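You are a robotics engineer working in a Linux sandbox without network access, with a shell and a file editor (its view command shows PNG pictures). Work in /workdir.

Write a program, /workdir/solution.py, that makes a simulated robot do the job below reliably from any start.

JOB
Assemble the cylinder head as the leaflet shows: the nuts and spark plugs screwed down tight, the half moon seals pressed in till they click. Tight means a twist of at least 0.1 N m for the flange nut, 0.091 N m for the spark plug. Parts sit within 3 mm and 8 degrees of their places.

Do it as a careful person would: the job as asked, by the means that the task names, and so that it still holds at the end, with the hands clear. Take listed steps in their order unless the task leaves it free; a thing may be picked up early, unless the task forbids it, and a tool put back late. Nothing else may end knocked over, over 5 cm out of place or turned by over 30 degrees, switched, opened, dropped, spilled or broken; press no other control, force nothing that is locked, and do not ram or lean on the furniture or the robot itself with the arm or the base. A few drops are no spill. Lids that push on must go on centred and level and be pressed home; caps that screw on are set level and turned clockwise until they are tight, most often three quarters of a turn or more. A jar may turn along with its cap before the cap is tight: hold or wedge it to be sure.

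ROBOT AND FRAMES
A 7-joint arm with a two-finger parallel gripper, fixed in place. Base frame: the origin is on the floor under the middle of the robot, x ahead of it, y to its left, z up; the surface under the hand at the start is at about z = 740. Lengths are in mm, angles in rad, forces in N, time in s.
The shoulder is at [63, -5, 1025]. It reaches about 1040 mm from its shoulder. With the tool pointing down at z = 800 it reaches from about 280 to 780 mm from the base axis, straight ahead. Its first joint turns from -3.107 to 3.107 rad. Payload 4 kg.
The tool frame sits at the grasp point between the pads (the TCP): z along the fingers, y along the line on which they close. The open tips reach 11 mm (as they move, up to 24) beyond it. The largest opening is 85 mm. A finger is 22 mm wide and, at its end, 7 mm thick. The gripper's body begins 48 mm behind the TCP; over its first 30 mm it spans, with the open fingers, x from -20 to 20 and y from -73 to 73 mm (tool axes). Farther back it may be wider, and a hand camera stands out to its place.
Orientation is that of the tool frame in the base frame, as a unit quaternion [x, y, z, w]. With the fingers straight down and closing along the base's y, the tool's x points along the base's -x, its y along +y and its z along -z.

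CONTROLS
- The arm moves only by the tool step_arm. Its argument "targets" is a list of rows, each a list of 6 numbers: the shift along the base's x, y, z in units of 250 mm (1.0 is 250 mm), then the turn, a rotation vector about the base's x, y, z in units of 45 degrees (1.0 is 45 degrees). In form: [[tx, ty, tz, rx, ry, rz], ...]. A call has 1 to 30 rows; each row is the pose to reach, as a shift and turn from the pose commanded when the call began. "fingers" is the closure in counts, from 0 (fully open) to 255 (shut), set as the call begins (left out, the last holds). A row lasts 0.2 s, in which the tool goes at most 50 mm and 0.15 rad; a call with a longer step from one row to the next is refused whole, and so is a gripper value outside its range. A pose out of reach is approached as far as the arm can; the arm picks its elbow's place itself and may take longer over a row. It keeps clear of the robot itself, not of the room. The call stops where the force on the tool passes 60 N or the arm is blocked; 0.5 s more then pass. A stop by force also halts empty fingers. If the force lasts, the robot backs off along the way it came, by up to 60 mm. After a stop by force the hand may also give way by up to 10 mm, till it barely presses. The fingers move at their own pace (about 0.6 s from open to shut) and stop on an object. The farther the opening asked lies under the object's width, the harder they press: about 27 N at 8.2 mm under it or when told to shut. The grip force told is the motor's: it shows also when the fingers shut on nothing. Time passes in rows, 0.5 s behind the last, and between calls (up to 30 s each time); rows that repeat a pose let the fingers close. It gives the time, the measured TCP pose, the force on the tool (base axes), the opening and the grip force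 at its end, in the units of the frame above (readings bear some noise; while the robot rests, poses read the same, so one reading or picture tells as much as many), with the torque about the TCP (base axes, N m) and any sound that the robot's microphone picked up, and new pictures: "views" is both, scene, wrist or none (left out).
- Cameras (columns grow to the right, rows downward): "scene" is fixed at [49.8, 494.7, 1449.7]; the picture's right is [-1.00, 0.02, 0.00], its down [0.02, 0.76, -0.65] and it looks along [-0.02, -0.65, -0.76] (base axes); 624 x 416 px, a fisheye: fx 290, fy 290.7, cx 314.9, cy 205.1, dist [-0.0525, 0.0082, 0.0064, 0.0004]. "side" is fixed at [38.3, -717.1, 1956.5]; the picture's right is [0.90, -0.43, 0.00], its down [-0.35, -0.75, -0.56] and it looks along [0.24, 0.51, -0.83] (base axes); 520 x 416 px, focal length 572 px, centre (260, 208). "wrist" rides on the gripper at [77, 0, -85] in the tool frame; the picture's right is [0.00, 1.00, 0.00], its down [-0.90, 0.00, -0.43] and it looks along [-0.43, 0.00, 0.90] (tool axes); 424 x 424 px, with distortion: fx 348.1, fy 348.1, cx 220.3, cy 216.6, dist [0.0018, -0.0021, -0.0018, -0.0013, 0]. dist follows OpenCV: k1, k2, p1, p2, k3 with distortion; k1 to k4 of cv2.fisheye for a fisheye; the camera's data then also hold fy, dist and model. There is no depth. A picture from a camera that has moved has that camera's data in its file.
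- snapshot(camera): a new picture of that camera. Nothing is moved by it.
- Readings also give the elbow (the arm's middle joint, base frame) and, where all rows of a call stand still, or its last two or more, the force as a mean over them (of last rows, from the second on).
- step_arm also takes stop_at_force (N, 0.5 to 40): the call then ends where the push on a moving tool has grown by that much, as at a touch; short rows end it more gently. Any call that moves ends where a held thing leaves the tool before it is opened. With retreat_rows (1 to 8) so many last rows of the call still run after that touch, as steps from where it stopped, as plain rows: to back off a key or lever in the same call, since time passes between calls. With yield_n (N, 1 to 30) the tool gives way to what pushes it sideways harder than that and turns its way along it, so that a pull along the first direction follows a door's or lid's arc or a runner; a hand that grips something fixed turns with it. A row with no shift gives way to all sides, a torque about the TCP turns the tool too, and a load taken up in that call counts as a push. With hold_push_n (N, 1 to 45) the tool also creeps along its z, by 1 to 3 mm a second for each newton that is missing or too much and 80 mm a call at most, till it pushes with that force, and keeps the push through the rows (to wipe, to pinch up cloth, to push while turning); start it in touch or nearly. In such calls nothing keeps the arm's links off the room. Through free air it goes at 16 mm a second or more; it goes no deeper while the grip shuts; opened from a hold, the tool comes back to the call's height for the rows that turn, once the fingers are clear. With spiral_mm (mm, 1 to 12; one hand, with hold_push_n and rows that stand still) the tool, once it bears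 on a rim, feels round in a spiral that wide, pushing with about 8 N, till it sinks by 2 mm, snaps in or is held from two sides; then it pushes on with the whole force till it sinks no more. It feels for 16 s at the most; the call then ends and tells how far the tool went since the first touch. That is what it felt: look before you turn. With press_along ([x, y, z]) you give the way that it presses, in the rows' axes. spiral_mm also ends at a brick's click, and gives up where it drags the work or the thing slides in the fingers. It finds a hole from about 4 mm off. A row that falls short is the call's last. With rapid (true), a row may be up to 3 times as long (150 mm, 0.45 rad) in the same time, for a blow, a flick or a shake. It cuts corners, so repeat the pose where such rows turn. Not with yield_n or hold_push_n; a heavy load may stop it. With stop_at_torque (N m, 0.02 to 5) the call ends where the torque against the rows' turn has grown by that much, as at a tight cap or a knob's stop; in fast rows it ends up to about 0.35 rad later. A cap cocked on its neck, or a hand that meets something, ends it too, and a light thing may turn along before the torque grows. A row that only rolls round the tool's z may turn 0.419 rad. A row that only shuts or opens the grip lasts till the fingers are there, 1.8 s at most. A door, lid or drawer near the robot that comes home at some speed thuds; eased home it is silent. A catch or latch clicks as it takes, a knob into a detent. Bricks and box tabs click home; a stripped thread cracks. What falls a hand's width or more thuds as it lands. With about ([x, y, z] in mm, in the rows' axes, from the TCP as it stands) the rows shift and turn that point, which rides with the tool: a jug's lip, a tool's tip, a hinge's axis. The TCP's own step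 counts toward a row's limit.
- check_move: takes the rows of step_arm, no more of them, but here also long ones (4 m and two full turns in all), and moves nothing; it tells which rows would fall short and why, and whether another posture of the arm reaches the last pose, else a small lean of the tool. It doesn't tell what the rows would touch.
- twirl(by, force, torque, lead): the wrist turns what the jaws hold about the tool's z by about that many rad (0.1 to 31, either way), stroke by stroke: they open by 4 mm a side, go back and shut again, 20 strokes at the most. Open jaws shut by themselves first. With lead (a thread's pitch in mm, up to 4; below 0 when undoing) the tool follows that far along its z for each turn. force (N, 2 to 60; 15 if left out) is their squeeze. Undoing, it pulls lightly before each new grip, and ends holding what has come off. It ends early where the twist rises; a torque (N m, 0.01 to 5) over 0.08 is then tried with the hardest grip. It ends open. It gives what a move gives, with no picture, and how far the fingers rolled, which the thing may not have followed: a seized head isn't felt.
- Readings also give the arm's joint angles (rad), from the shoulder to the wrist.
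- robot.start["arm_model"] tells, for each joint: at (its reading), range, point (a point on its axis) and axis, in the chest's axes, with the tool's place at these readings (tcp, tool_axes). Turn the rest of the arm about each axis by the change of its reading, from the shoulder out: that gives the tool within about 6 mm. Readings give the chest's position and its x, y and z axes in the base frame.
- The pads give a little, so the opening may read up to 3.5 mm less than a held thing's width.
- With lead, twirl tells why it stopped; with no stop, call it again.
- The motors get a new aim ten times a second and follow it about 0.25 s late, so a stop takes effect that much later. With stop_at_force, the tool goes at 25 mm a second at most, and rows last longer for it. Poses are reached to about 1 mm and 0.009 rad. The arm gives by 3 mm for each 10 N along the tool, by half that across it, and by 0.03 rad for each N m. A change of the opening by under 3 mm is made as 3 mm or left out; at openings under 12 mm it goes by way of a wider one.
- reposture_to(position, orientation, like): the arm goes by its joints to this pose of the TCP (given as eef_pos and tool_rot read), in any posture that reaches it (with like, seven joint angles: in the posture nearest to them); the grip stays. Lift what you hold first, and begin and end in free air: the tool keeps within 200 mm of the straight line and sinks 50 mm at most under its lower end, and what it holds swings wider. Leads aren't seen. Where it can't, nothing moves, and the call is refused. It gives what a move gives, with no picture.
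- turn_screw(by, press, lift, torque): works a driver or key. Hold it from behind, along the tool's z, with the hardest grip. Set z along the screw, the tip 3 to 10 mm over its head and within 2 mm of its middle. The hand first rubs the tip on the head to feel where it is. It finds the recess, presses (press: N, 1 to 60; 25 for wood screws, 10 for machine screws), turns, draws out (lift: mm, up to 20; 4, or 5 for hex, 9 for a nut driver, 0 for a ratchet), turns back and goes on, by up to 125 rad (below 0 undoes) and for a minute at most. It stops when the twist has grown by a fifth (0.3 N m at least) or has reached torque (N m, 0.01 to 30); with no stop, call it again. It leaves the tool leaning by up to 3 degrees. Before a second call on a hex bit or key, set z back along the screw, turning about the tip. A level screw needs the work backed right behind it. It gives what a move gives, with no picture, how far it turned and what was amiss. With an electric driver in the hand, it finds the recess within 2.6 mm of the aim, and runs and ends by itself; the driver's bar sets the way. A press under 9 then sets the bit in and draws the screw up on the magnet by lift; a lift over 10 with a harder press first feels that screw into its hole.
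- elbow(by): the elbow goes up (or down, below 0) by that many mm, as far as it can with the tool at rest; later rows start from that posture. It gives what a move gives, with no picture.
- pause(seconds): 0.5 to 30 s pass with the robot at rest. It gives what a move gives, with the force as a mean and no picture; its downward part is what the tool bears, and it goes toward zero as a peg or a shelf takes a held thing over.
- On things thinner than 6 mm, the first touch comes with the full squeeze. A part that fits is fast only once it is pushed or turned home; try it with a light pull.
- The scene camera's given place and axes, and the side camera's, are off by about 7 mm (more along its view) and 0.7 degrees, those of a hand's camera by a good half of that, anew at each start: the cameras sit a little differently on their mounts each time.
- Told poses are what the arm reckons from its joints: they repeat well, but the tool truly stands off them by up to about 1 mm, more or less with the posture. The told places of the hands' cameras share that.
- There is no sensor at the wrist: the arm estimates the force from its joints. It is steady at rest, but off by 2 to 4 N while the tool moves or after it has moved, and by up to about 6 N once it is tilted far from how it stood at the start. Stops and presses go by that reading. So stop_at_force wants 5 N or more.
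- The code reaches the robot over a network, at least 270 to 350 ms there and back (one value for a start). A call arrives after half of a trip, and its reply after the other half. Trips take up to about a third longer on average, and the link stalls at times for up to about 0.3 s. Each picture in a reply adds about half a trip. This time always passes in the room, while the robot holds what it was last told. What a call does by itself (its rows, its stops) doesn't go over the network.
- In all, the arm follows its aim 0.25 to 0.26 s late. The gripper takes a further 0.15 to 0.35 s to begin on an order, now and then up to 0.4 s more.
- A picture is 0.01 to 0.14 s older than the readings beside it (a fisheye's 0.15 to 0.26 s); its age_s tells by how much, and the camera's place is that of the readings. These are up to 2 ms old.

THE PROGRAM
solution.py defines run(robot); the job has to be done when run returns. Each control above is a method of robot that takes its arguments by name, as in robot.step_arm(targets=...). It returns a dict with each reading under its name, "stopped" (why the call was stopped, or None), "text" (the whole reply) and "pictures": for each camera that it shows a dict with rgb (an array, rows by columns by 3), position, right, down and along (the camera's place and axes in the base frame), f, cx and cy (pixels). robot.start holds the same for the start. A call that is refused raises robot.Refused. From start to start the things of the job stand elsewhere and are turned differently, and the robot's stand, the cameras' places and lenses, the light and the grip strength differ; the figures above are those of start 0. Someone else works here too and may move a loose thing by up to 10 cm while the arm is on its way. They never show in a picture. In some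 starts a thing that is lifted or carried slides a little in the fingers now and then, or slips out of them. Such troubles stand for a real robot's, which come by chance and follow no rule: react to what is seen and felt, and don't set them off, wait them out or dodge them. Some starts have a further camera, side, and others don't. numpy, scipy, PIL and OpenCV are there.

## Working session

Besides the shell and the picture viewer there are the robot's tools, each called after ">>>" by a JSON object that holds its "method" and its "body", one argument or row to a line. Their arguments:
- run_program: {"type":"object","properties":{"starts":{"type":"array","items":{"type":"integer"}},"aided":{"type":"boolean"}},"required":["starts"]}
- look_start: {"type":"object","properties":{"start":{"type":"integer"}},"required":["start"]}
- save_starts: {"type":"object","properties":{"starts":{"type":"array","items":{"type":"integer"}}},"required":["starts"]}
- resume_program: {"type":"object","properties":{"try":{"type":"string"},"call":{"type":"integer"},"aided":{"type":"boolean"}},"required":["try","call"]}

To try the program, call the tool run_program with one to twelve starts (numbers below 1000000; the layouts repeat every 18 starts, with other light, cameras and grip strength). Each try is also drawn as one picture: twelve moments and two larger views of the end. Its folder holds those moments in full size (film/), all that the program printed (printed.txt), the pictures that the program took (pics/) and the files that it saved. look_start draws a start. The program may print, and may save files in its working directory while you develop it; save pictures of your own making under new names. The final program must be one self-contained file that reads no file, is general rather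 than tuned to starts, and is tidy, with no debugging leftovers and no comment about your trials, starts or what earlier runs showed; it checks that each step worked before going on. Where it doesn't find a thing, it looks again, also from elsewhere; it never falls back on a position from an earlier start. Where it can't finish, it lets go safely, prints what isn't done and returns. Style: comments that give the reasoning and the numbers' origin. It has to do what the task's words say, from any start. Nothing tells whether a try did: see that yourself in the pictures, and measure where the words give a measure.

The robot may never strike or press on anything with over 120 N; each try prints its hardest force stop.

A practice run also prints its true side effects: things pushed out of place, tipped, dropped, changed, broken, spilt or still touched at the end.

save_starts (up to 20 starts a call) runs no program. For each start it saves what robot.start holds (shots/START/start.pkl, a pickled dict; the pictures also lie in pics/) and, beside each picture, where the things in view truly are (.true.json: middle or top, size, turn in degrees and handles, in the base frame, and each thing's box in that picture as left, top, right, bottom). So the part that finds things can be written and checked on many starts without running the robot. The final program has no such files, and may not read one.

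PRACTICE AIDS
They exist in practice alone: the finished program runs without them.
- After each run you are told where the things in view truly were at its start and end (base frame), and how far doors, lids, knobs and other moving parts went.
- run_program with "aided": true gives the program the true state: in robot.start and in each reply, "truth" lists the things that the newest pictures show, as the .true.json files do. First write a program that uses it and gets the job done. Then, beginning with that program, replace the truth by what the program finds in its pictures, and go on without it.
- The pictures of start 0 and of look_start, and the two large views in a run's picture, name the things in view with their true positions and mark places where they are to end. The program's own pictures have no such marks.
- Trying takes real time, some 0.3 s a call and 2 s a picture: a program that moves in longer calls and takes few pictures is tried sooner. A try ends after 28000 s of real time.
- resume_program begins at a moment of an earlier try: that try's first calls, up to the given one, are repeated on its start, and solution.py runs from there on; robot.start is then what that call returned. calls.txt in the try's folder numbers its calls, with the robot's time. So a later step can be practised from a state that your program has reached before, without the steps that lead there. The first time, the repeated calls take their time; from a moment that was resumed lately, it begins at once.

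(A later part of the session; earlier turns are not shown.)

View /workdir/tmp/a.png

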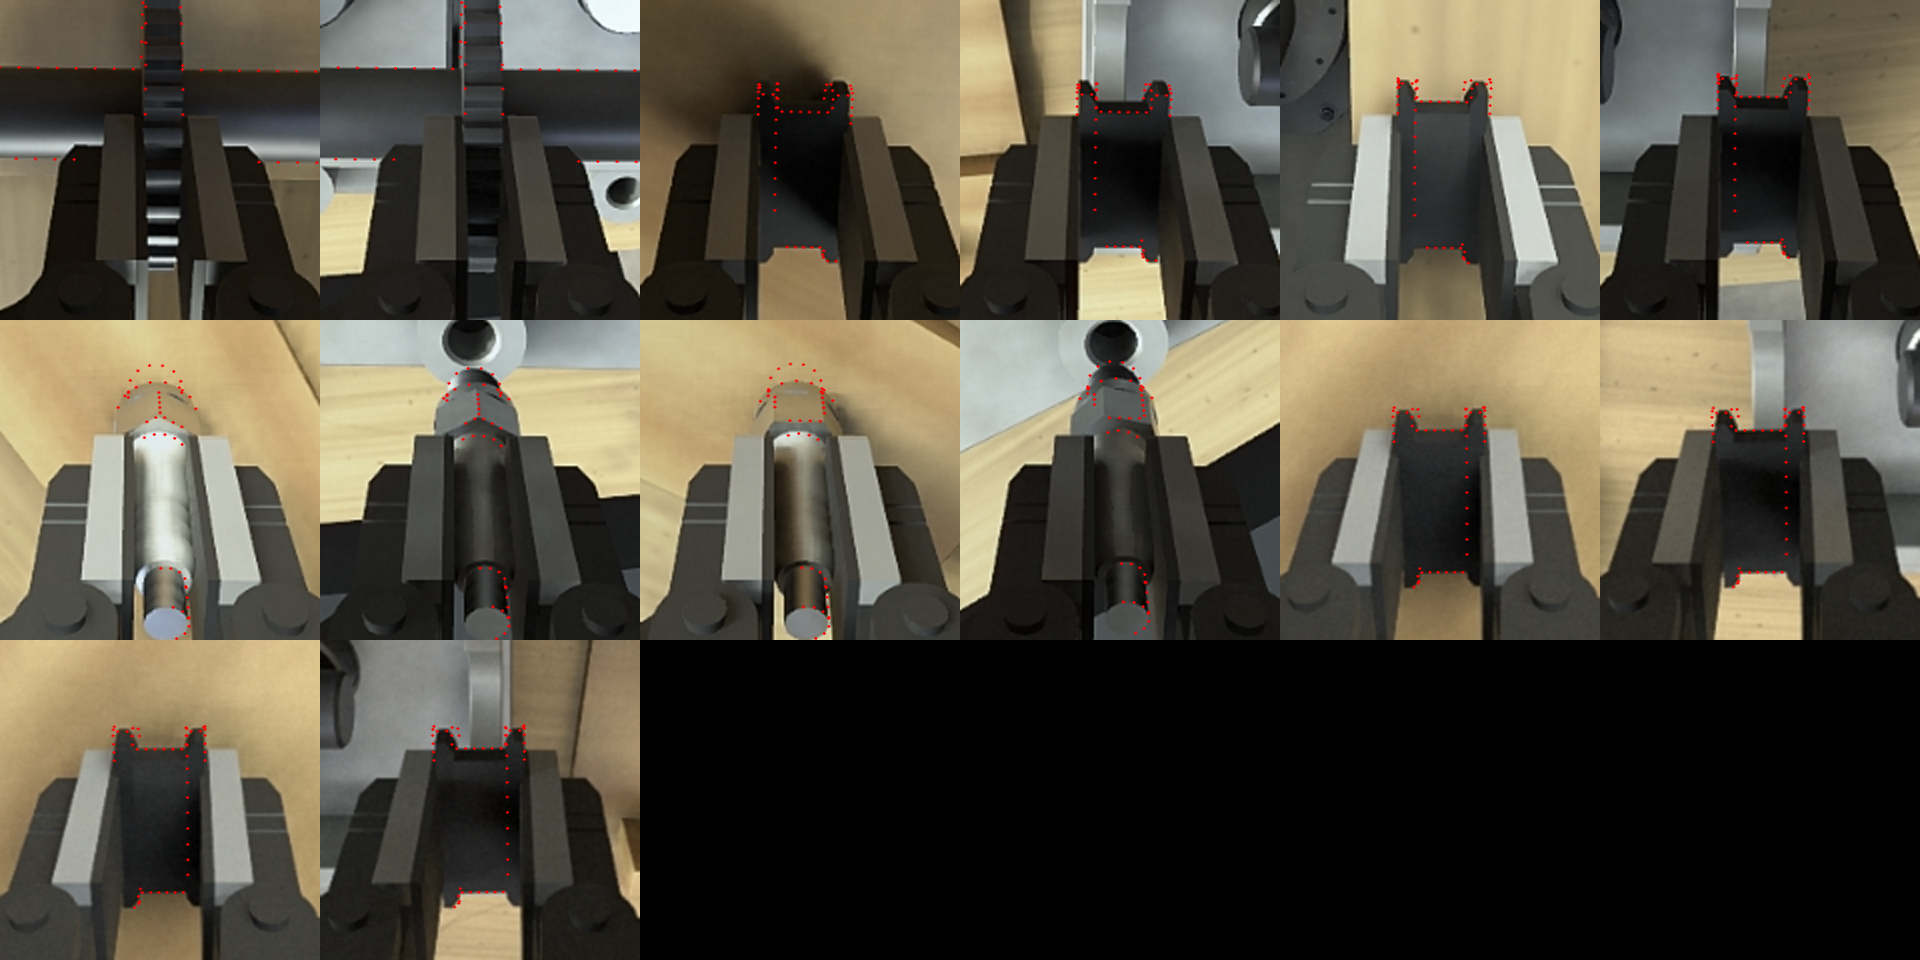

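```bash
cd /workdir && wc -l src/*.py && cat src/a_geom.py src/b_models.py
```

```text
  140 src/a_geom.py
  191 src/b_models.py
  225 src/c_vision.py
  132 src/d_arm.py
  319 src/e_scene.py
  247 src/f_plan.py
  365 src/g_job.py
    7 src/z_run.py
 1626 total
import collections
import functools
import itertools

import cv2
import numpy as np
from scipy.spatial import ConvexHull
from scipy.spatial.transform import Rotation

# ---------------------------------------------------------------- geometry
# Lengths in mm, angles in rad. A pose is a 4 x 4 matrix in the base frame.

X, Y, Z = np.eye(3)
rad = np.radians
norm = np.linalg.norm
TABLE = 740.0                   # height of the bench, from the task


class Trouble(Exception):
    """A step did not work; the caller may look again and retry."""


def unit(v):
    v = np.asarray(v, float)
    return v / (norm(v, axis=-1, keepdims=True) + 1e-12)


def wrap(a):
    return (a + np.pi) % (2 * np.pi) - np.pi


def rot(v):
    return Rotation.from_rotvec(v).as_matrix()


def rotvec(R):
    return Rotation.from_matrix(R[:3, :3]).as_rotvec()


def angle(a, b):
    return float(np.arccos(np.clip(unit(a) @ unit(b), -1, 1)))


def align(a, b):
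    """The shortest turn that takes direction a to direction b."""
    return rot(unit(np.cross(a, b)) * angle(a, b))


def pose(p=(0, 0, 0), R=np.eye(3)):
    T = np.eye(4)
    T[:3, :3], T[:3, 3] = R, p
    return T


def turn(v):
    return pose(R=rot(v))


def inv(T):
    return pose(-T[:3, :3].T @ T[:3, 3], T[:3, :3].T)


def apply(T, P):
    return np.asarray(P, float) @ T[:3, :3].T + T[:3, 3]


def shifted(T, d):
    return pose(T[:3, 3] + d, T[:3, :3])


def backed(T, d):
    """A tool pose drawn back by d along its fingers."""
    return shifted(T, -d * T[:3, 2])


def nudged(T, x):
    """T shifted by x[:3] and turned by x[3:6], both in its own axes."""
    return T @ pose(x[:3], rot(x[3:6]))


def heading(yaw, pitch=0.0, roll=0.0):
    """Tool axes with the fingers down and the hand camera looking towards yaw.

    pitch leans the fingers that way too (it lifts the camera), roll leans them sideways."""
    return rot(Z * yaw) @ rot(-Y * pitch) @ rot(X * roll) @ np.diag([-1.0, 1, -1])


def box(xs, ys, zs):
    return np.array(list(itertools.product(xs, ys, zs)), float)


def ring(centre, r, n, u=X, v=Y, start=0.0, end=2 * np.pi):
    t = np.linspace(start, end, n, endpoint=end - start < 6.28)[:, None]
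    return np.asarray(centre, float) + r * (np.cos(t) * u + np.sin(t) * v)


def drum(a, b, r, n=12):
    """The corners of an n-sided cylinder from a to b."""
    R = align(Z, np.subtract(b, a))
    return np.vstack([ring(c, r, n, R[:, 0], R[:, 1]) for c in (a, b)])


class Body:
    """A solid made of convex pieces, each given by its corners."""

    def __init__(self, pieces):
        self.pieces = pieces
        planes, points = [], []
        for corners in pieces:
            hull = ConvexHull(corners)
            faces = hull.equations
            planes.append(faces[np.unique(faces.round(3), axis=0, return_index=True)[1]])
            # Points along the creases stand for the piece when two bodies are tested for contact.
            for i, k in zip(*np.nonzero(hull.neighbors > np.arange(len(faces))[:, None])):
                if faces[i, :3] @ faces[hull.neighbors[i, k], :3] < 0.99:
                    a, b = corners[np.delete(hull.simplices[i], k)]
                    points.append(np.linspace(a, b, 2 + int(np.sqrt(norm(b - a)) * 0.7)))
        self.planes = np.vstack(planes)
        self.firsts = np.cumsum([0] + [len(p) for p in planes[:-1]])
        self.points = np.unique(np.vstack(points).round(2), axis=0)
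        self.radius = norm(self.points, axis=1).max()

    def gap(self, P):
        """Distance from each point to the body (a lower bound; below 0 inside)."""
        return np.maximum.reduceat(self.planes[:, :3] @ P.T + self.planes[:, 3:], self.firsts).min(0)

    def lowest(self, T):
        """The height of the body's lowest point at the pose T."""
        return (self.points @ T[2, :3]).min() + T[2, 3]

    def hides(self, P, eye, skin=0.4):
        """Whether the body, less its skin, lies between each point and the eye."""
        at_point = self.planes[:, :3] @ P.T + self.planes[:, 3:] + skin
        slope = self.planes[:, :3] @ (eye - P).T
        cross = -at_point / np.where(abs(slope) < 1e-9, 1e-9, slope)
        enter = np.maximum.reduceat(np.where(slope < 0, cross, 0), self.firsts)
        leave = np.minimum.reduceat(np.where(slope >= 0, cross, 1), self.firsts)
        return (np.maximum(enter, 0) < np.minimum(leave, 1)).any(0)


# ---------------------------------------------------------------- the things
# All sizes were measured with the hand camera. Edges are rows of a point and a direction.

def line(a, b, step=2.0):
    a, b = np.array(a, float), np.array(b, float)
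    n = max(1, round(norm(b - a) / step))
    return np.c_[a + (b - a) * (np.arange(n)[:, None] + 0.5) / n, np.tile(unit(b - a), (n, 1))]


def chain(corners, step=2.0, closed=False):
    corners = list(corners) + list(corners[:1]) * closed
    return np.vstack([line(a, b, step) for a, b in zip(corners, corners[1:])])


def arc(centre, r, step=2.0, u=X, v=Y, start=0.0, end=2 * np.pi):
    n = max(3, round(r * (end - start) / step))
    t = start + (end - start) * (np.arange(n)[:, None] + 0.5) / n
    return np.c_[centre + r * (np.cos(t) * u + np.sin(t) * v), np.cos(t) * v - np.sin(t) * u]


def frame(xs, ys, z, step):
    return chain(box(xs, ys, [z])[[0, 1, 3, 2]], step, closed=True)


def hexagon(flats, low, high, step):
    """The body and the edges of a hex whose flats face the y axis."""
    bottom, top = (ring(Z * z, flats / np.sqrt(3), 6) for z in (low, high))
    return np.vstack([bottom, top]), np.vstack([chain(top, step, True), *(line(a, b, step) for a, b in zip(bottom, top))])


class Shape:
    """A kind of thing: its body, its sharp edges, and its round stretches (a, b, r), whose outline moves with the eye.

    rests lists the ways it can lie, each as a tilt (rotation vector) and the turn after which it looks the same
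    (both in degrees); colour is how it stands out from the wood."""

    def __init__(self, name, pieces, edges, rounds=(), step=2.0, rests=(((0, 0, 0), 360),), colour="grey"):
        self.name, self.body, self.sharp, self.colour = name, Body(pieces), np.vstack(edges), colour
        self.rests = [(rot(rad(tilt)), rad(period)) for tilt, period in rests]
        self.axes = np.vstack([np.zeros((0, 7))] + [
            np.insert(line(a, b, step), 6, r, axis=1) for a, b, r in rounds])

    def edges(self, eye):
        """The edges that the shape does not itself hide from the eye (all in its own frame)."""
        centre, along, r = self.axes[:, :3], self.axes[:, 3:6], self.axes[:, 6:]
        side = unit(np.cross(along, eye - centre)) * r
        E = np.vstack([self.sharp, np.c_[centre + side, along], np.c_[centre - side, along]])
        return E[~self.body.hides(E[:, :3], eye)]


SIDES = (-1, 1)
# The head's frame lies on the bench below the middle of the camshaft, x along it, the plugs' shelf on -y.
RIM, FLOOR, SHELF, BOSS_TOP, STUD_TOP = 98.0, 73.0, 44.8, 65.3, 124.5
BORES = [(x, 0.0) for x in (-103.2, -46.8, 46.8, 103.2)]
TOWERS = [(-75.0, 0.0), (75.0, 0.0)]
STUDS = [(x, y) for x, _ in TOWERS for y in (-25.0, 25.0)]
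NOTCHES = [(-151.0, 0.0), (151.0, 0.0)]
BOSSES = [(-60.0, -85.9), (60.0, -85.9)]


def head_shape():
    pieces = [box((-158, 158), (-103.5, 56.5), (0, SHELF)), box((-155, 155), (-52.6, 52.6), (0, FLOOR))]
    edges = [chain([(-158, -53, SHELF), (-158, -103.5, SHELF), (158, -103.5, SHELF), (158, -53, SHELF)], 7),
             frame((-4, 4), (-31.7, 31.7), FLOOR, 4)]
    for s in SIDES:
        pieces += [box((-155, 155), (s * 46.2, s * 52.6), (FLOOR, RIM)),
                   box((s * 146.8, s * 155), (-52, 52), (FLOOR, RIM - 14.2)),
                   box((s * 66, s * 84), (-34, 34), (FLOOR, RIM - 10.3))]
        for x, y in ((155.1, 52.6), (146.8, 46.2)):
            edges += [chain([(-x, s * 14.2, RIM), (-x, s * y, RIM), (x, s * y, RIM), (x, s * 14.2, RIM)], 7),
                      arc((s * x, 0, RIM), 14.2, 5, Y, -Z, 0, np.pi)]
        edges += [arc((s * x, 0, RIM), 10.3, 5, Y, -Z, 0, np.pi) for x in (66, 84)]
        for k in SIDES:
            pieces += [box((s * 146.8, s * 155), (k * 14.2, k * 52), (FLOOR, RIM)),
                       box((s * 66, s * 84), (k * 10.3, k * 34), (FLOOR, RIM))]
            edges.append(frame((s * 66, s * 84), (k * 10.3, k * 34), RIM, 4.5))
    pieces += [drum((*p, RIM), (*p, STUD_TOP), 4, 6) for p in STUDS]
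    pieces += [drum((*p, SHELF), (*p, BOSS_TOP), 14.1, 8) for p in BOSSES]
    edges += [arc((*p, FLOOR), 14.5, 3.5) for p in BORES] + [arc((*p, STUD_TOP), 3.6, 3) for p in STUDS]
    edges += [arc((*p, BOSS_TOP), r, 3.5) for p in BOSSES for r in (6.1, 14.1)]
    return Shape("cylinder head", pieces, edges, [((*p, RIM), (*p, STUD_TOP), 3.8) for p in STUDS], 5)


# Each part's frame lies at the middle of its bounds, with z up as it is fitted.
def tappet_shape():
    edges = [arc(Z * 12, 13.1, 2.5), arc(Z * 11, 14, 2.5), arc(Z * -12, 14, 5), arc(Z * -12, 12, 2.5)]
    return Shape("tappet", [drum(Z * -12, Z * 11.6, 14, 16)], edges, [(Z * -12, Z * 11, 14)], 5,
                 rests=[(X * 0, 1), (X * 180, 1), (X * 90, 360)])


def camshaft_shape():
    # Stretches along it from the gear outwards: shaft, lobe (on its base circle), journal, lobe, end.
    stretches = [(3, 41, 9), (41, 53, 13), (53, 63, 9), (63, 87, 10), (87, 97, 9), (97, 109, 13), (109, 120, 9)]
    pieces = [drum(X * -3, X * 3, 28.5), drum(X * -120, X * 120, 9.5, 8)]
    edges, rounds = [], []
    for s in SIDES:
        edges += [arc(X * s * 3, 27.5, 4, Y, Z), arc(X * s * 120, 9, 3, Y, Z)]
        for a, b, r in stretches:
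            if r > 9:
                edges += [arc(X * s * x, r, 3, Y, Z, 0.4, np.pi - 0.4) for x in (a, b)]
            if r > 10:
                pieces.append(drum(X * s * a, X * s * b, 1, 8) * [1, 18, 13])
            else:
                rounds.append((X * s * a, X * s * b, r))
    return Shape("camshaft", pieces, edges, rounds, 4, rests=[(X * 0, 180)])


def cap_shape():
    pieces, edges = [box((-9, 9), (-11, 11), (1.3, 9))], [frame((-9, 9), (-34, 34), 9, 2.5)]
    for s in SIDES:
        pieces.append(box((-9, 9), (s * 10.3, s * 34), (-9, 9)))
        edges += [frame((-9, 9), (s * 10.3, s * 34), -9, 2.5), arc((s * 9, 0, -9), 10.3, 2, Y, Z, 0, np.pi)]
        edges += [arc((0, s * 25, k * 9), 4.5, 1.5) for k in SIDES]
        edges += [line((k * 9, s * 34, -9), (k * 9, s * 34, 9), 2.5) for k in SIDES]
    return Shape("bearing cap", pieces, edges, rests=[(X * 0, 180), (Y * 90, 360), (Y * 180, 180), (X * 11, 360)])


def nut_shape():
    hex_body, hex_edges = hexagon(13, -3.5, 5.5, 1.5)
    edges = [hex_edges, arc(Z * -5.5, 8.5, 1.5), arc(Z * -3.5, 8.5, 2.5)] + [arc(Z * s * 5.5, 4.2, 1) for s in SIDES]
    return Shape("flange nut", [hex_body, drum(Z * -5.5, Z * -3.5, 8.5)], edges, colour="brass",
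                 rests=[(X * 0, 60), (X * 180, 60), (X * 100, 360), (X * 40, 360)])


def seal_shape():
    def half(xs, r):
        return np.vstack([ring((x, 0, 8.7), r, 9, Y, -Z, 0, np.pi) for x in xs])

    pieces, edges = [half((-4.4, 4.4), 14.2)], []
    for s in SIDES:
        pieces.append(half((s * 4.4, s * 7.5), 17.4))
        outline = [(7.5, -17.4), (7.5, 17.4), (4.4, 17.4), (4.4, 14.2), (-4.4, 14.2), (-4.4, 17.4), (-7.5, 17.4)]
        edges += [chain([(s * x, s * y, 8.7) for x, y in outline], 1.5),
                  arc((s * 7.5, 0, 8.7), 17.4, 1.5, Y, -Z, 0, np.pi),
                  arc((s * 4.4, 0, 8.7), 17.4, 3, Y, -Z, 0, np.pi)]
    return Shape("half moon seal", pieces, edges, colour="black",
                 rests=[(X * 0, 180), (X * 180, 180), (Y * 90, 360), (X * 20, 360), (X * 40, 360), (X * 65, 360)])


def plug_shape():
    hex_body, hex_edges = hexagon(16, -16, -6, 2)
    rounds = [(Z * 27, Z * 34.5, 3), (Z * -6, Z * 25, 5.3), (Z * -34.5, Z * -21.5, 6)]
    pieces = [hex_body, drum(Z * -21.5, Z * -16, 8.3, 8)] + [drum(*r, 8) for r in rounds]
    edges = [hex_edges, arc(Z * 34.5, 3, 1.5), arc(Z * 27, 3, 1.5), arc(Z * -6, 5.3), arc(Z * -21.5, 8.3, 3),
             arc(Z * -34.5, 6, 3)]
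    return Shape("spark plug", pieces, edges, rounds, rests=[(X * 0, 60), (X * 92, 360)])


HEAD, TAPPET, CAMSHAFT, CAP = head_shape(), tappet_shape(), camshaft_shape(), cap_shape()
NUT, SEAL, PLUG = nut_shape(), seal_shape(), plug_shape()

# The leaflet leans back from its front edge on a foot plate. The boards lie under the parts at the start:
# one with a block for the plugs and two cradles, one with two saddles for the camshaft.
LEAFLET = Shape("leaflet", [np.vstack([box((-210, 210), (-2, 191), (0, 4)), box((-210, 210), (147, 153), [266])])],
                [frame((-210, 210), (-1, 191), 3, 12),
                 chain([(-210, 0, 4), (-210, 148, 265), (210, 148, 265), (210, 0, 4)], 12)])
PLUG_BOARD = Shape("plugs' board", [box((-85, 85), (-140, 140), (0, 9)), box((-85, 85), (-140, -80), (0, 21))]
                   + [box((s * 31, s * 39), (76, 124), (0, 28)) for s in SIDES],
                   [frame((-85, 85), (-80, 140), 8, 8), frame((-85, 85), (-140, -80), 21, 8)])
CAM_BOARD = Shape("camshaft's board", [box((-140, 140), (-150, 40), (0, 9))]
                  + [box((s * 69, s * 81), (-19, 19), (0, 41)) for s in SIDES],
                  [frame((-140, 140), (-149.5, 40), 8, 8)])

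STROKE = 85.3                   # the jaws' largest opening


def tip_reach(width):
    """How far the finger tips stand beyond the TCP: 11 mm when open, up to 24 on their 57.5 mm links."""
    return np.sqrt(57.5 ** 2 - (37 - (STROKE - width) / 2) ** 2) - 33


@functools.lru_cache(maxsize=None)
def fingers(width):
    """The pads and their linkage in the tool frame, at an opening in whole mm."""
    tip, h = tip_reach(width), width / 2
    pieces = []
    for s in SIDES:
        pieces += [box((-11, 11), (s * h, s * (h + 7.5)), (tip - 38, tip)),
                   np.vstack([box((-8, 8), (s * (h + 7), s * (h + 9)), [tip - 17]),
                              box((-14, 14), (s * (h + 7), s * (h + 31)), [tip - 40])]),
                   np.vstack([box((-20, 20), (s * h, s * (h + 31)), [tip - 40]),
                              box((-20, 20), (0, s * max(h + 31, 64)), (-62, -95))])]
    return Body(pieces)


# The gripper's body, the hand camera, a box opposite it, the arm's own camera and its wrist.
PALM = Body([box((-20, 20), (-42, 42), (-48, -78)), drum(Z * -76, Z * -145, 1) * [39, 44, 1],
             box((30, 103), (-23, 23), (-125, -76)), box((-53, -30), (-25, 25), (-130, -75)),
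             box((30, 90), (-47, 47), (-175, -145)), drum(Z * -140, Z * -310, 48)])
```

```bash
cd /workdir && cat src/c_vision.py src/d_arm.py
```

```text
# ---------------------------------------------------------------- seeing

def told_pose(picture):
    u, _, v = np.linalg.svd(np.array([picture["right"], picture["down"], picture["along"]]).T)
    return pose(picture["position"], u @ v)


class Mount:
    """The hand camera: where it sits on the tool, as told and as calibrated, and how warm the bench looks to it."""

    def __init__(self, tool, picture):
        self.told = self.T = inv(tool) @ told_pose(picture)
        self.wood = None

    def learn_wood(self, views):
        """The wood is the warmer of the two big classes of pixels; the other is all that is grey."""
        warmth = np.concatenate([view.tints[0][view.rgb[..., 0] > 60][::7] for view in views])
        split = np.median(warmth)
        for _ in range(20):
            split = (np.median(warmth[warmth >= split]) + np.median(warmth[warmth <= split])) / 2
        self.wood = np.median(warmth[warmth >= split])


class View:
    """A picture from the hand camera."""

    def __init__(self, picture, tool, width, mount):
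        self.rgb, self.mount, self.fingers = picture["rgb"], mount, fingers(min(85, round(width)))
        # The picture's axes are told with more digits than the tool's.
        self.tool = pose(tool[:3, 3], told_pose(picture)[:3, :3] @ mount.told[:3, :3].T)
        self.focal = np.array([picture["f"], picture.get("fy", picture["f"])])
        self.centre = np.array([picture["cx"], picture["cy"]])
        self.dist = np.array(picture.get("dist", np.zeros(5)), float)
        self.size = np.array(self.rgb.shape[1::-1])
        # In logarithms a contrast is the same in light and in shade; 25 counts keep the grain in the dark down.
        self.image = np.log(cv2.GaussianBlur(self.rgb.astype(np.float32), (0, 0), 0.6) + 25)

    @property
    def T(self):
        return self.tool @ self.mount.T

    def tints(self):
        """Warmth (red over blue), yellowness and brightness, as logarithms; the first two ignore shadows."""
        r, g, b = np.log(cv2.GaussianBlur(self.rgb.astype(np.float32), (0, 0), 0.8) + 6).transpose(2, 0, 1)
        return r - b, 2 * g - r - b, g

    def colours(self):
        """From 0 to 1, how much each pixel is wood, and how much more grey, brass, red or black than the wood near it.

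        Grey things are 0.3 to 0.6 less warm than the wood, brass is 0.3 to 0.7 yellower, rubber 0.7 and more darker."""
        wood = (abs(self.tints[0] - self.mount.wood) < 0.2).astype(np.float32)
        share = cv2.blur(wood, (91, 91)) + 0.01
        warm, yellow, bright = (tint - (cv2.blur(tint * wood, (91, 91)) + 0.01 * usual) / share for tint, usual in zip(
            self.tints, (self.mount.wood, np.median(self.tints[1]), np.median(self.tints[2]))))
        grey = np.clip(-warm / 0.2 - 0.5, 0, 1)
        return {"wood": wood, "grey": grey, "brass": np.clip(yellow / 0.2 - 0.5, 0, 1) * np.clip(warm / 0.2 + 1, 0, 1),
                "red": (warm > 0.3) & (yellow < -0.15),
                "black": np.clip(-bright / 0.4 - 1, 0, 1) * np.maximum(grey, np.clip(-bright / 0.4 - 3, 0, 1))}

    def edge_maps(self):
        """For 8 directions of the normal, how clear an edge each pixel has (0 to 255)."""
        gx, gy = (cv2.Sobel(self.image, -1, dx, 1 - dx, scale=1 / 8) for dx in (1, 0))
        a, b = (gx * gx - gy * gy).sum(2), 2 * (gx * gy).sum(2)
        across = [np.maximum(a * np.cos(t) + b * np.sin(t), 0) for t in np.arange(8) * np.pi / 4]
        return np.stack([255 * g / (g + FAINT ** 2) for g in across], -1).astype(np.uint8)

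    def silhouette(self, things):
        """The pixels that the things (body, pose) cover."""
        mask = np.zeros(self.rgb.shape[:2], np.uint8)
        for body, T in things:
            for corners in body.pieces:
                p = apply(inv(self.T) @ T, corners)
                p = p[p[:, 2] > 5]
                if len(p) > 2:
                    uv = np.clip(p[:, :2] / p[:, 2:] * self.focal + self.centre, -2e4, 2e4)
                    cv2.fillConvexPoly(mask, cv2.convexHull((uv * 8).astype(np.int32)), 1, shift=3)
        return mask

    def scale(self, p):
        """Pixels per mm at a point."""
        return self.focal[0] / max(apply(inv(self.T), p)[2], 30)

    def pixels(self, p):
        """Where points in the camera's own frame show."""
        x, y = np.moveaxis(np.clip(p[..., :2] / np.maximum(p[..., 2:], 1), -2, 2), -1, 0)
        k1, k2, p1, p2, k3 = self.dist
        r2 = x * x + y * y
        gain = 1 + r2 * (k1 + r2 * (k2 + r2 * k3))
        return np.stack([x * gain + 2 * p1 * x * y + p2 * (r2 + 2 * x * x),
                         y * gain + 2 * p2 * x * y + p1 * (r2 + 2 * y * y)], -1) * self.focal + self.centre

    def project(self, P):
        return self.pixels(apply(inv(self.T), P))

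    def ground(self, uv, z):
        """The point at height z that shows at each pixel."""
        K = np.array([[self.focal[0], 0, self.centre[0]], [0, self.focal[1], self.centre[1]], [0, 0, 1]])
        flat = cv2.undistortPoints(np.asarray(uv, float).reshape(-1, 1, 2), K, self.dist)[:, 0]
        rays = np.c_[flat, np.ones(len(flat))] @ self.T[:3, :3].T
        return (self.T[:3, 3] + rays * (z - self.T[2, 3]) / np.minimum(rays[:, 2:], -0.05)).reshape(*np.shape(uv)[:-1], 3)

    def shows(self, P, blockers=(), margin=4):
        """Whether each point lies in the picture, and not behind the fingers or a blocker (body, pose)."""
        uv = self.project(P)
        seen = (uv > margin).all(1) & (uv < self.size - 1 - margin).all(1)
        for body, T in [(self.fingers, self.tool), *blockers]:
            if seen.any():
                back = inv(T)
                seen[seen] = ~body.hides(apply(back, P[seen]), apply(back, self.T[:3, 3]),
                                         -1.0 if body is self.fingers else 0.8)
        return seen

    def outline(self, shape, T, blockers=(), tweak=np.zeros(6)):
        """The visible edges of a shape at T: points in the camera's frame, their pixels, their normals there."""
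        local = inv(nudged(self.T, tweak)) @ T
        E = shape.edges(inv(local)[:3, 3])
        E = E[self.shows(apply(T, E[:, :3]), blockers)]
        p = apply(local, E[:, :3])
        uv = self.pixels(p)
        along = (self.pixels(p + E[:, 3:] @ local[:3, :3].T * 0.1) - uv) * p[:, 2:] / self.focal * 10
        keep = norm(along, axis=1) > 0.25       # an edge seen end-on has no direction
        return p[keep], uv[keep], unit(along[keep]) @ [[0, 1], [-1, 0]]

    def edge_near(self, uv, normals, reach):
        """The offset along each normal to the likeliest edge within reach (px), and that edge's contrast."""
        s = np.arange(-reach - 1, reach + 1.01, 0.5)
        spots = (uv[:, None, None] + s[:, None, None] * normals[:, None, None]
                 + np.array([[-1], [0], [1]]) * (normals @ [[0, 1], [-1, 0]])[:, None, None])
        spots = spots.reshape(len(uv), -1, 2).astype(np.float32)
        profile = cv2.remap(self.image, spots, None, cv2.INTER_CUBIC, borderMode=cv2.BORDER_REPLICATE)
        profile = profile.reshape(len(uv), len(s), 3, 3).mean(2)
        slope, s = norm(profile[:, 2:] - profile[:, :-2], axis=2), s[1:-1]
        peaks = (slope[:, 1:-1] >= slope[:, 2:]) & (slope[:, 1:-1] > slope[:, :-2])
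        merit = peaks * np.sqrt(slope[:, 1:-1]) * np.exp(-(s[1:-1] / reach) ** 2)
        i, rows = merit.argmax(1) + 1, np.arange(len(uv))
        a, b, c = slope[rows, i - 1], slope[rows, i], slope[rows, i + 1]
        offset = s[i] + np.clip(0.25 * (a - c) / np.minimum(a - 2 * b + c, -1e-6), -0.5, 0.5)
        return offset, peaks.any(1) * b * b / (b * b + FAINT ** 2)


FAINT = 0.07                    # an edge of this slope (per px, in log colour) counts half; wood grain has less
VIEW_SPREAD = [0.25] * 3 + [0.0007] * 3     # how far the camera stands off the arm's reckoning from pose to pose
MOUNT_SPREAD = [4.0] * 3 + [0.008] * 3      # the task's figures for the told mount
LYING = [5, 5, 3, 0.08, 0.08, 0.3]          # the doubts about a first guess: shift, then turn
LEVEL = [30, 30, 30, 0.002, 0.002, 0.5]
STANDING = [30, 30, 0.3, 0.0005, 0.0005, 0.5]


class Fit:
    """A shape's pose T, moved until its edges lie on the pictures' edges.

    spread is the doubt about the given pose (shift, then turn, in the given axes); reach lists the search
    widths in px, round by round. With calibrate the camera's mount is solved for as well.
    match is the share of the visible edges that were found, seen their number."""

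    def __init__(self, shape, T, views, spread, reach=(5, 3, 2, 2), blockers=(), axes=np.eye(3), calibrate=False):
        self.shape, self.T = shape, T
        mount = views[0].mount
        prior = np.concatenate([spread, MOUNT_SPREAD if calibrate else [1e-6] * 6, VIEW_SPREAD * len(views)]) ** -2.0
        x = np.zeros(len(prior))
        if calibrate:
            off = inv(mount.told) @ mount.T
            x[6:12] = *off[:3, 3], *rotvec(off)
        for width in reach:
            J, d, contrast = self.measure(views, x, width, blockers, axes)
            step = np.zeros(len(x))
            for _ in range(4):      # reweighting, so that foreign edges lose their say
                weight = contrast / (1 + ((d - J @ step) / max(width / 4, 0.45)) ** 2) / max(width / 4, 0.6) ** 2
                step = np.linalg.solve((J.T * weight) @ J + np.diag(prior), (J.T * weight) @ d - prior * x)
            x += step
            self.T = pose(self.T[:3, 3] + axes @ step[:3], rot(axes @ step[3:6]) @ self.T[:3, :3])
            if calibrate:
                mount.T = nudged(mount.told, x[6:12])
        hits = contrast * np.exp(-((d - J @ step) / 0.9) ** 2)
        self.seen, self.match = len(hits), hits.sum() / max(len(hits), 1)

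    def measure(self, views, x, width, blockers, axes):
        """Each edge point's offset from its edge in the picture, and how the unknowns move it."""
        rows = [np.zeros((0, len(x) + 2))]
        for i, view in enumerate(views):
            own = slice(12 + 6 * i, 18 + 6 * i)
            p, uv, normals = view.outline(self.shape, self.T, blockers, x[own])
            if len(p):
                g = normals * view.focal / p[:, 2:]
                g = np.c_[g, -(g * p[:, :2]).sum(1) / p[:, 2]]
                lever = p - apply(inv(view.T), self.T[:3, 3])
                R = view.T[:3, :3].T @ axes
                J = np.zeros((len(p), len(x)))
                J[:, :6] = np.c_[g @ R, np.cross(lever, g) @ R]
                J[:, 6:12] = J[:, own] = -np.c_[g, np.cross(p, g)]
                rows.append(np.column_stack([J, *view.edge_near(uv, normals, width)]))
        rows = np.vstack(rows)
        return rows[:, :-2], rows[:, -2], rows[:, -1]


def grow(mask, px):
    n = 2 * int(round(px)) + 1
    return cv2.dilate(mask, cv2.getStructuringElement(cv2.MORPH_ELLIPSE, (n, n)))


def search(shape, views, turns, spots, slack, blockers=()):
    """For each turn, the spot where the shape's lowest point should go for its edges to meet most edges.

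    Edges count within slack mm. Returns (score, pose) for each turn."""
    middle = spots.mean(0)
    maps = [cv2.GaussianBlur(grow(view.edge_maps, 0.6 * slack * view.scale(middle)), (0, 0),
                             0.5 * slack * view.scale(middle)) for view in views]
    results = []
    for R in turns:
        lift = -Z * (shape.body.points @ R[2]).min()
        total, count = np.zeros(len(spots)), 0
        for view, edges in zip(views, maps):
            _, uv, normals = view.outline(shape, pose(middle + lift, R), blockers)
            shifts = view.project(spots + lift) - view.project(middle + lift)
            u, v = (np.clip((uv[:, None, i] + shifts[:, i] + 0.5).astype(int), 0, view.size[i] - 1) for i in (0, 1))
            bins = np.round(np.arctan2(normals[:, 1], normals[:, 0]) * 8 / np.pi).astype(int) % 8
            total += edges[v, u, bins[:, None]].sum(0)
            count += len(uv)
        results.append((total.max() / 255 / (count + 10), pose(spots[total.argmax()] + lift, R)))
    return results




# ---------------------------------------------------------------- the arm

# Link lengths as robot.start["arm_model"] gives them.
UPPER_ARM, FOREARM, HAND = 420.8, 314.4, 309.5
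SHOULDER = np.array([60.0, 0, 1025])
REACH = (252.0, 724.0)          # shoulder to wrist; the elbow's ends give 243 and 735


def posture(T):
    """Joint angles that put the tool at T with the elbow up; None if it is out of reach."""
    z = T[:3, 2]
    v = T[:3, 3] - HAND * z - SHOULDER
    d = norm(v)
    if not REACH[0] - 2 < d < REACH[1] + 2 or np.hypot(*v[:2]) < 150:
        return None
    azimuth = np.arctan2(v[1], v[0])
    out = np.array([np.cos(azimuth), np.sin(azimuth), 0])
    left = np.array([-out[1], out[0], 0])
    elbow = np.arccos((d * d - UPPER_ARM ** 2 - FOREARM ** 2) / (2 * UPPER_ARM * FOREARM))
    rise = np.arcsin(v[2] / d) + np.arccos((UPPER_ARM ** 2 + d * d - FOREARM ** 2) / (2 * UPPER_ARM * d))
    fore = out * np.cos(rise - elbow) + Z * np.sin(rise - elbow)
    hinge, bend = unit(np.cross(fore, z)), angle(fore, z)
    twist = np.arctan2(-np.cross(left, hinge) @ fore, left @ hinge)
    spin = np.arctan2(np.cross(hinge, T[:3, 1]) @ z, -hinge @ T[:3, 1])
    return np.array([azimuth, np.pi / 2 - rise, 0, elbow, twist, bend, spin])


def strain(T):
    """How awkward a tool pose is for the arm: 0 is easy, inf is not to be used."""
    q = posture(T)
    # The joints end at 3.05 (5th, 7th) and 2.04 (6th); the wrist is singular where the 6th is 0.
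    if q is None or abs(q[4]) > 1.75 or not 0.22 < q[5] < 1.93 or abs(q[6]) > 2.95:
        return np.inf
    return (0.3 * q[4] ** 2 + 0.05 * q[6] ** 2 + 8 * max(0, abs(q[6]) - 2.2) ** 2
            + 3 * max(0, 0.45 - q[5]) + 3 * max(0, q[5] - 1.75))


def to_polar(T):
    """A tool pose as the wrist's azimuth and radius, the TCP's height, the lean and the spin."""
    wrist = T[:3, 3] - HAND * T[:3, 2] - SHOULDER
    azimuth = np.arctan2(wrist[1], wrist[0])
    R = rot(-Z * azimuth) @ T[:3, :3]
    lean = align(-Z, R[:, 2])
    x = lean.T @ R[:, 0]
    return np.array([azimuth, np.hypot(*wrist[:2]), T[2, 3], *rotvec(lean)[:2], np.arctan2(x[1], x[0])])


def from_polar(c):
    """The inverse of to_polar; the wrist is drawn in or out as far as the arm's reach asks."""
    R = rot(Z * c[0]) @ rot([c[3], c[4], 0]) @ heading(c[5] + np.pi)
    height = c[2] - HAND * R[2, 2] - SHOULDER[2]
    r = np.clip(c[1], *np.sqrt(np.maximum(np.square(REACH) - height ** 2, 0)))
    return pose(SHOULDER + [r * np.cos(c[0]), r * np.sin(c[0]), height] + HAND * R[:, 2], R)


def line_path(A, B, step=45.0, twist=0.14):
    """Poses along the straight line from A to B, within the limits of a row (50 mm, 0.15 rad)."""
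    d, w = B[:3, 3] - A[:3, 3], rotvec(B[:3, :3] @ A[:3, :3].T)
    n = max(1, int(np.ceil(max(norm(d) / step, norm(w) / twist))))
    return [pose(A[:3, 3] + d * k / n, rot(w * k / n) @ A[:3, :3]) for k in range(1, n + 1)]


def polar_path(a, b, step):
    """Poses from a to b (polar), so that the way stays in reach and the last joint in range.

    The wrist takes the chord, which keeps a carried part over the bench, but stays 230 mm off the shoulder."""
    def between(t):
        c, swing = a + (b - a) * t, np.clip(abs(b[0] - a[0]), 0.01, 3.0)
        chord = np.sin(swing) / (np.sin((1 - t) * swing) / a[1] + np.sin(t * swing) / b[1])
        c[1] = max(chord, min(a[1], b[1], 230))
        return from_polar(c)

    fine = [between(t) for t in np.linspace(0, 1, 25)]
    rows = np.cumsum([0] + [max(norm(Q[:3, 3] - P[:3, 3]) / step, norm(rotvec(Q @ inv(P))) / 0.135)
                            for P, Q in zip(fine, fine[1:])])
    marks = np.linspace(0, rows[-1], int(rows[-1]) + 2)[1:]
    return [between(t) for t in np.interp(marks, rows, np.linspace(0, 1, 25))]


def counts(width):
    """The closure to ask for an opening; the jaws are linear."""
    return int(np.clip(round(255 * (1 - width / STROKE)), 0, 255))


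class Arm:
    """The robot's controls in terms of poses. Moves start from the measured pose, so nothing drifts."""

    def __init__(self, robot):
        self.robot = robot
        self.note(robot.start)

    def note(self, reply):
        self.reply = reply
        self.T = pose(reply["eef_pos"], Rotation.from_quat(reply["tool_rot"]).as_matrix())
        self.width = reply["grip_width"]
        self.force = np.array(reply["ft_force"], float)
        self.joints = np.array(reply["joint angles"], float)
        return reply

    def rows(self, path):
        return [[float(x) for x in (*(P[:3, 3] - self.T[:3, 3]) / 250,
                                    *rotvec(P[:3, :3] @ self.T[:3, :3].T) / (np.pi / 4))] for P in path]

    def follow(self, path, rest=0, views=None, **options):
        """Runs through the poses, in as few calls as may be. False if the arm stopped or fell short."""
        path = list(path) + [path[-1]] * rest
        while path:
            path[:1] = line_path(self.T, path[0], 48, 0.147)
            part = list(itertools.takewhile(
                lambda P: norm(rotvec(P[:3, :3] @ self.T[:3, :3].T)) < 2.9, path[:30]))
            path = path[len(part):]
            if views and not path:
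                options["views"] = views
            self.note(self.robot.step_arm(targets=self.rows(part), **options))
            if self.reply["stopped"] or "out of reach" in self.reply["text"]:
                return False
        return True

    def legs(self, T, over, step):
        """The way to T as three paths: up to the height over, across, and down."""
        a, b, q = to_polar(self.T), to_polar(T), posture(T)
        a[5] = self.joints[6] + wrap(a[5] - self.joints[6])
        if q is not None:
            b[5] = q[6] + wrap(b[5] - q[6])
        up, down = a.copy(), b.copy()
        up[2], down[2] = max(a[2], over), max(b[2], over)
        return [polar_path(c, d, step) if norm(c - d) > 0.5 or c is up else []
                for c, d in ((a, up), (up, down), (down, b))]
```

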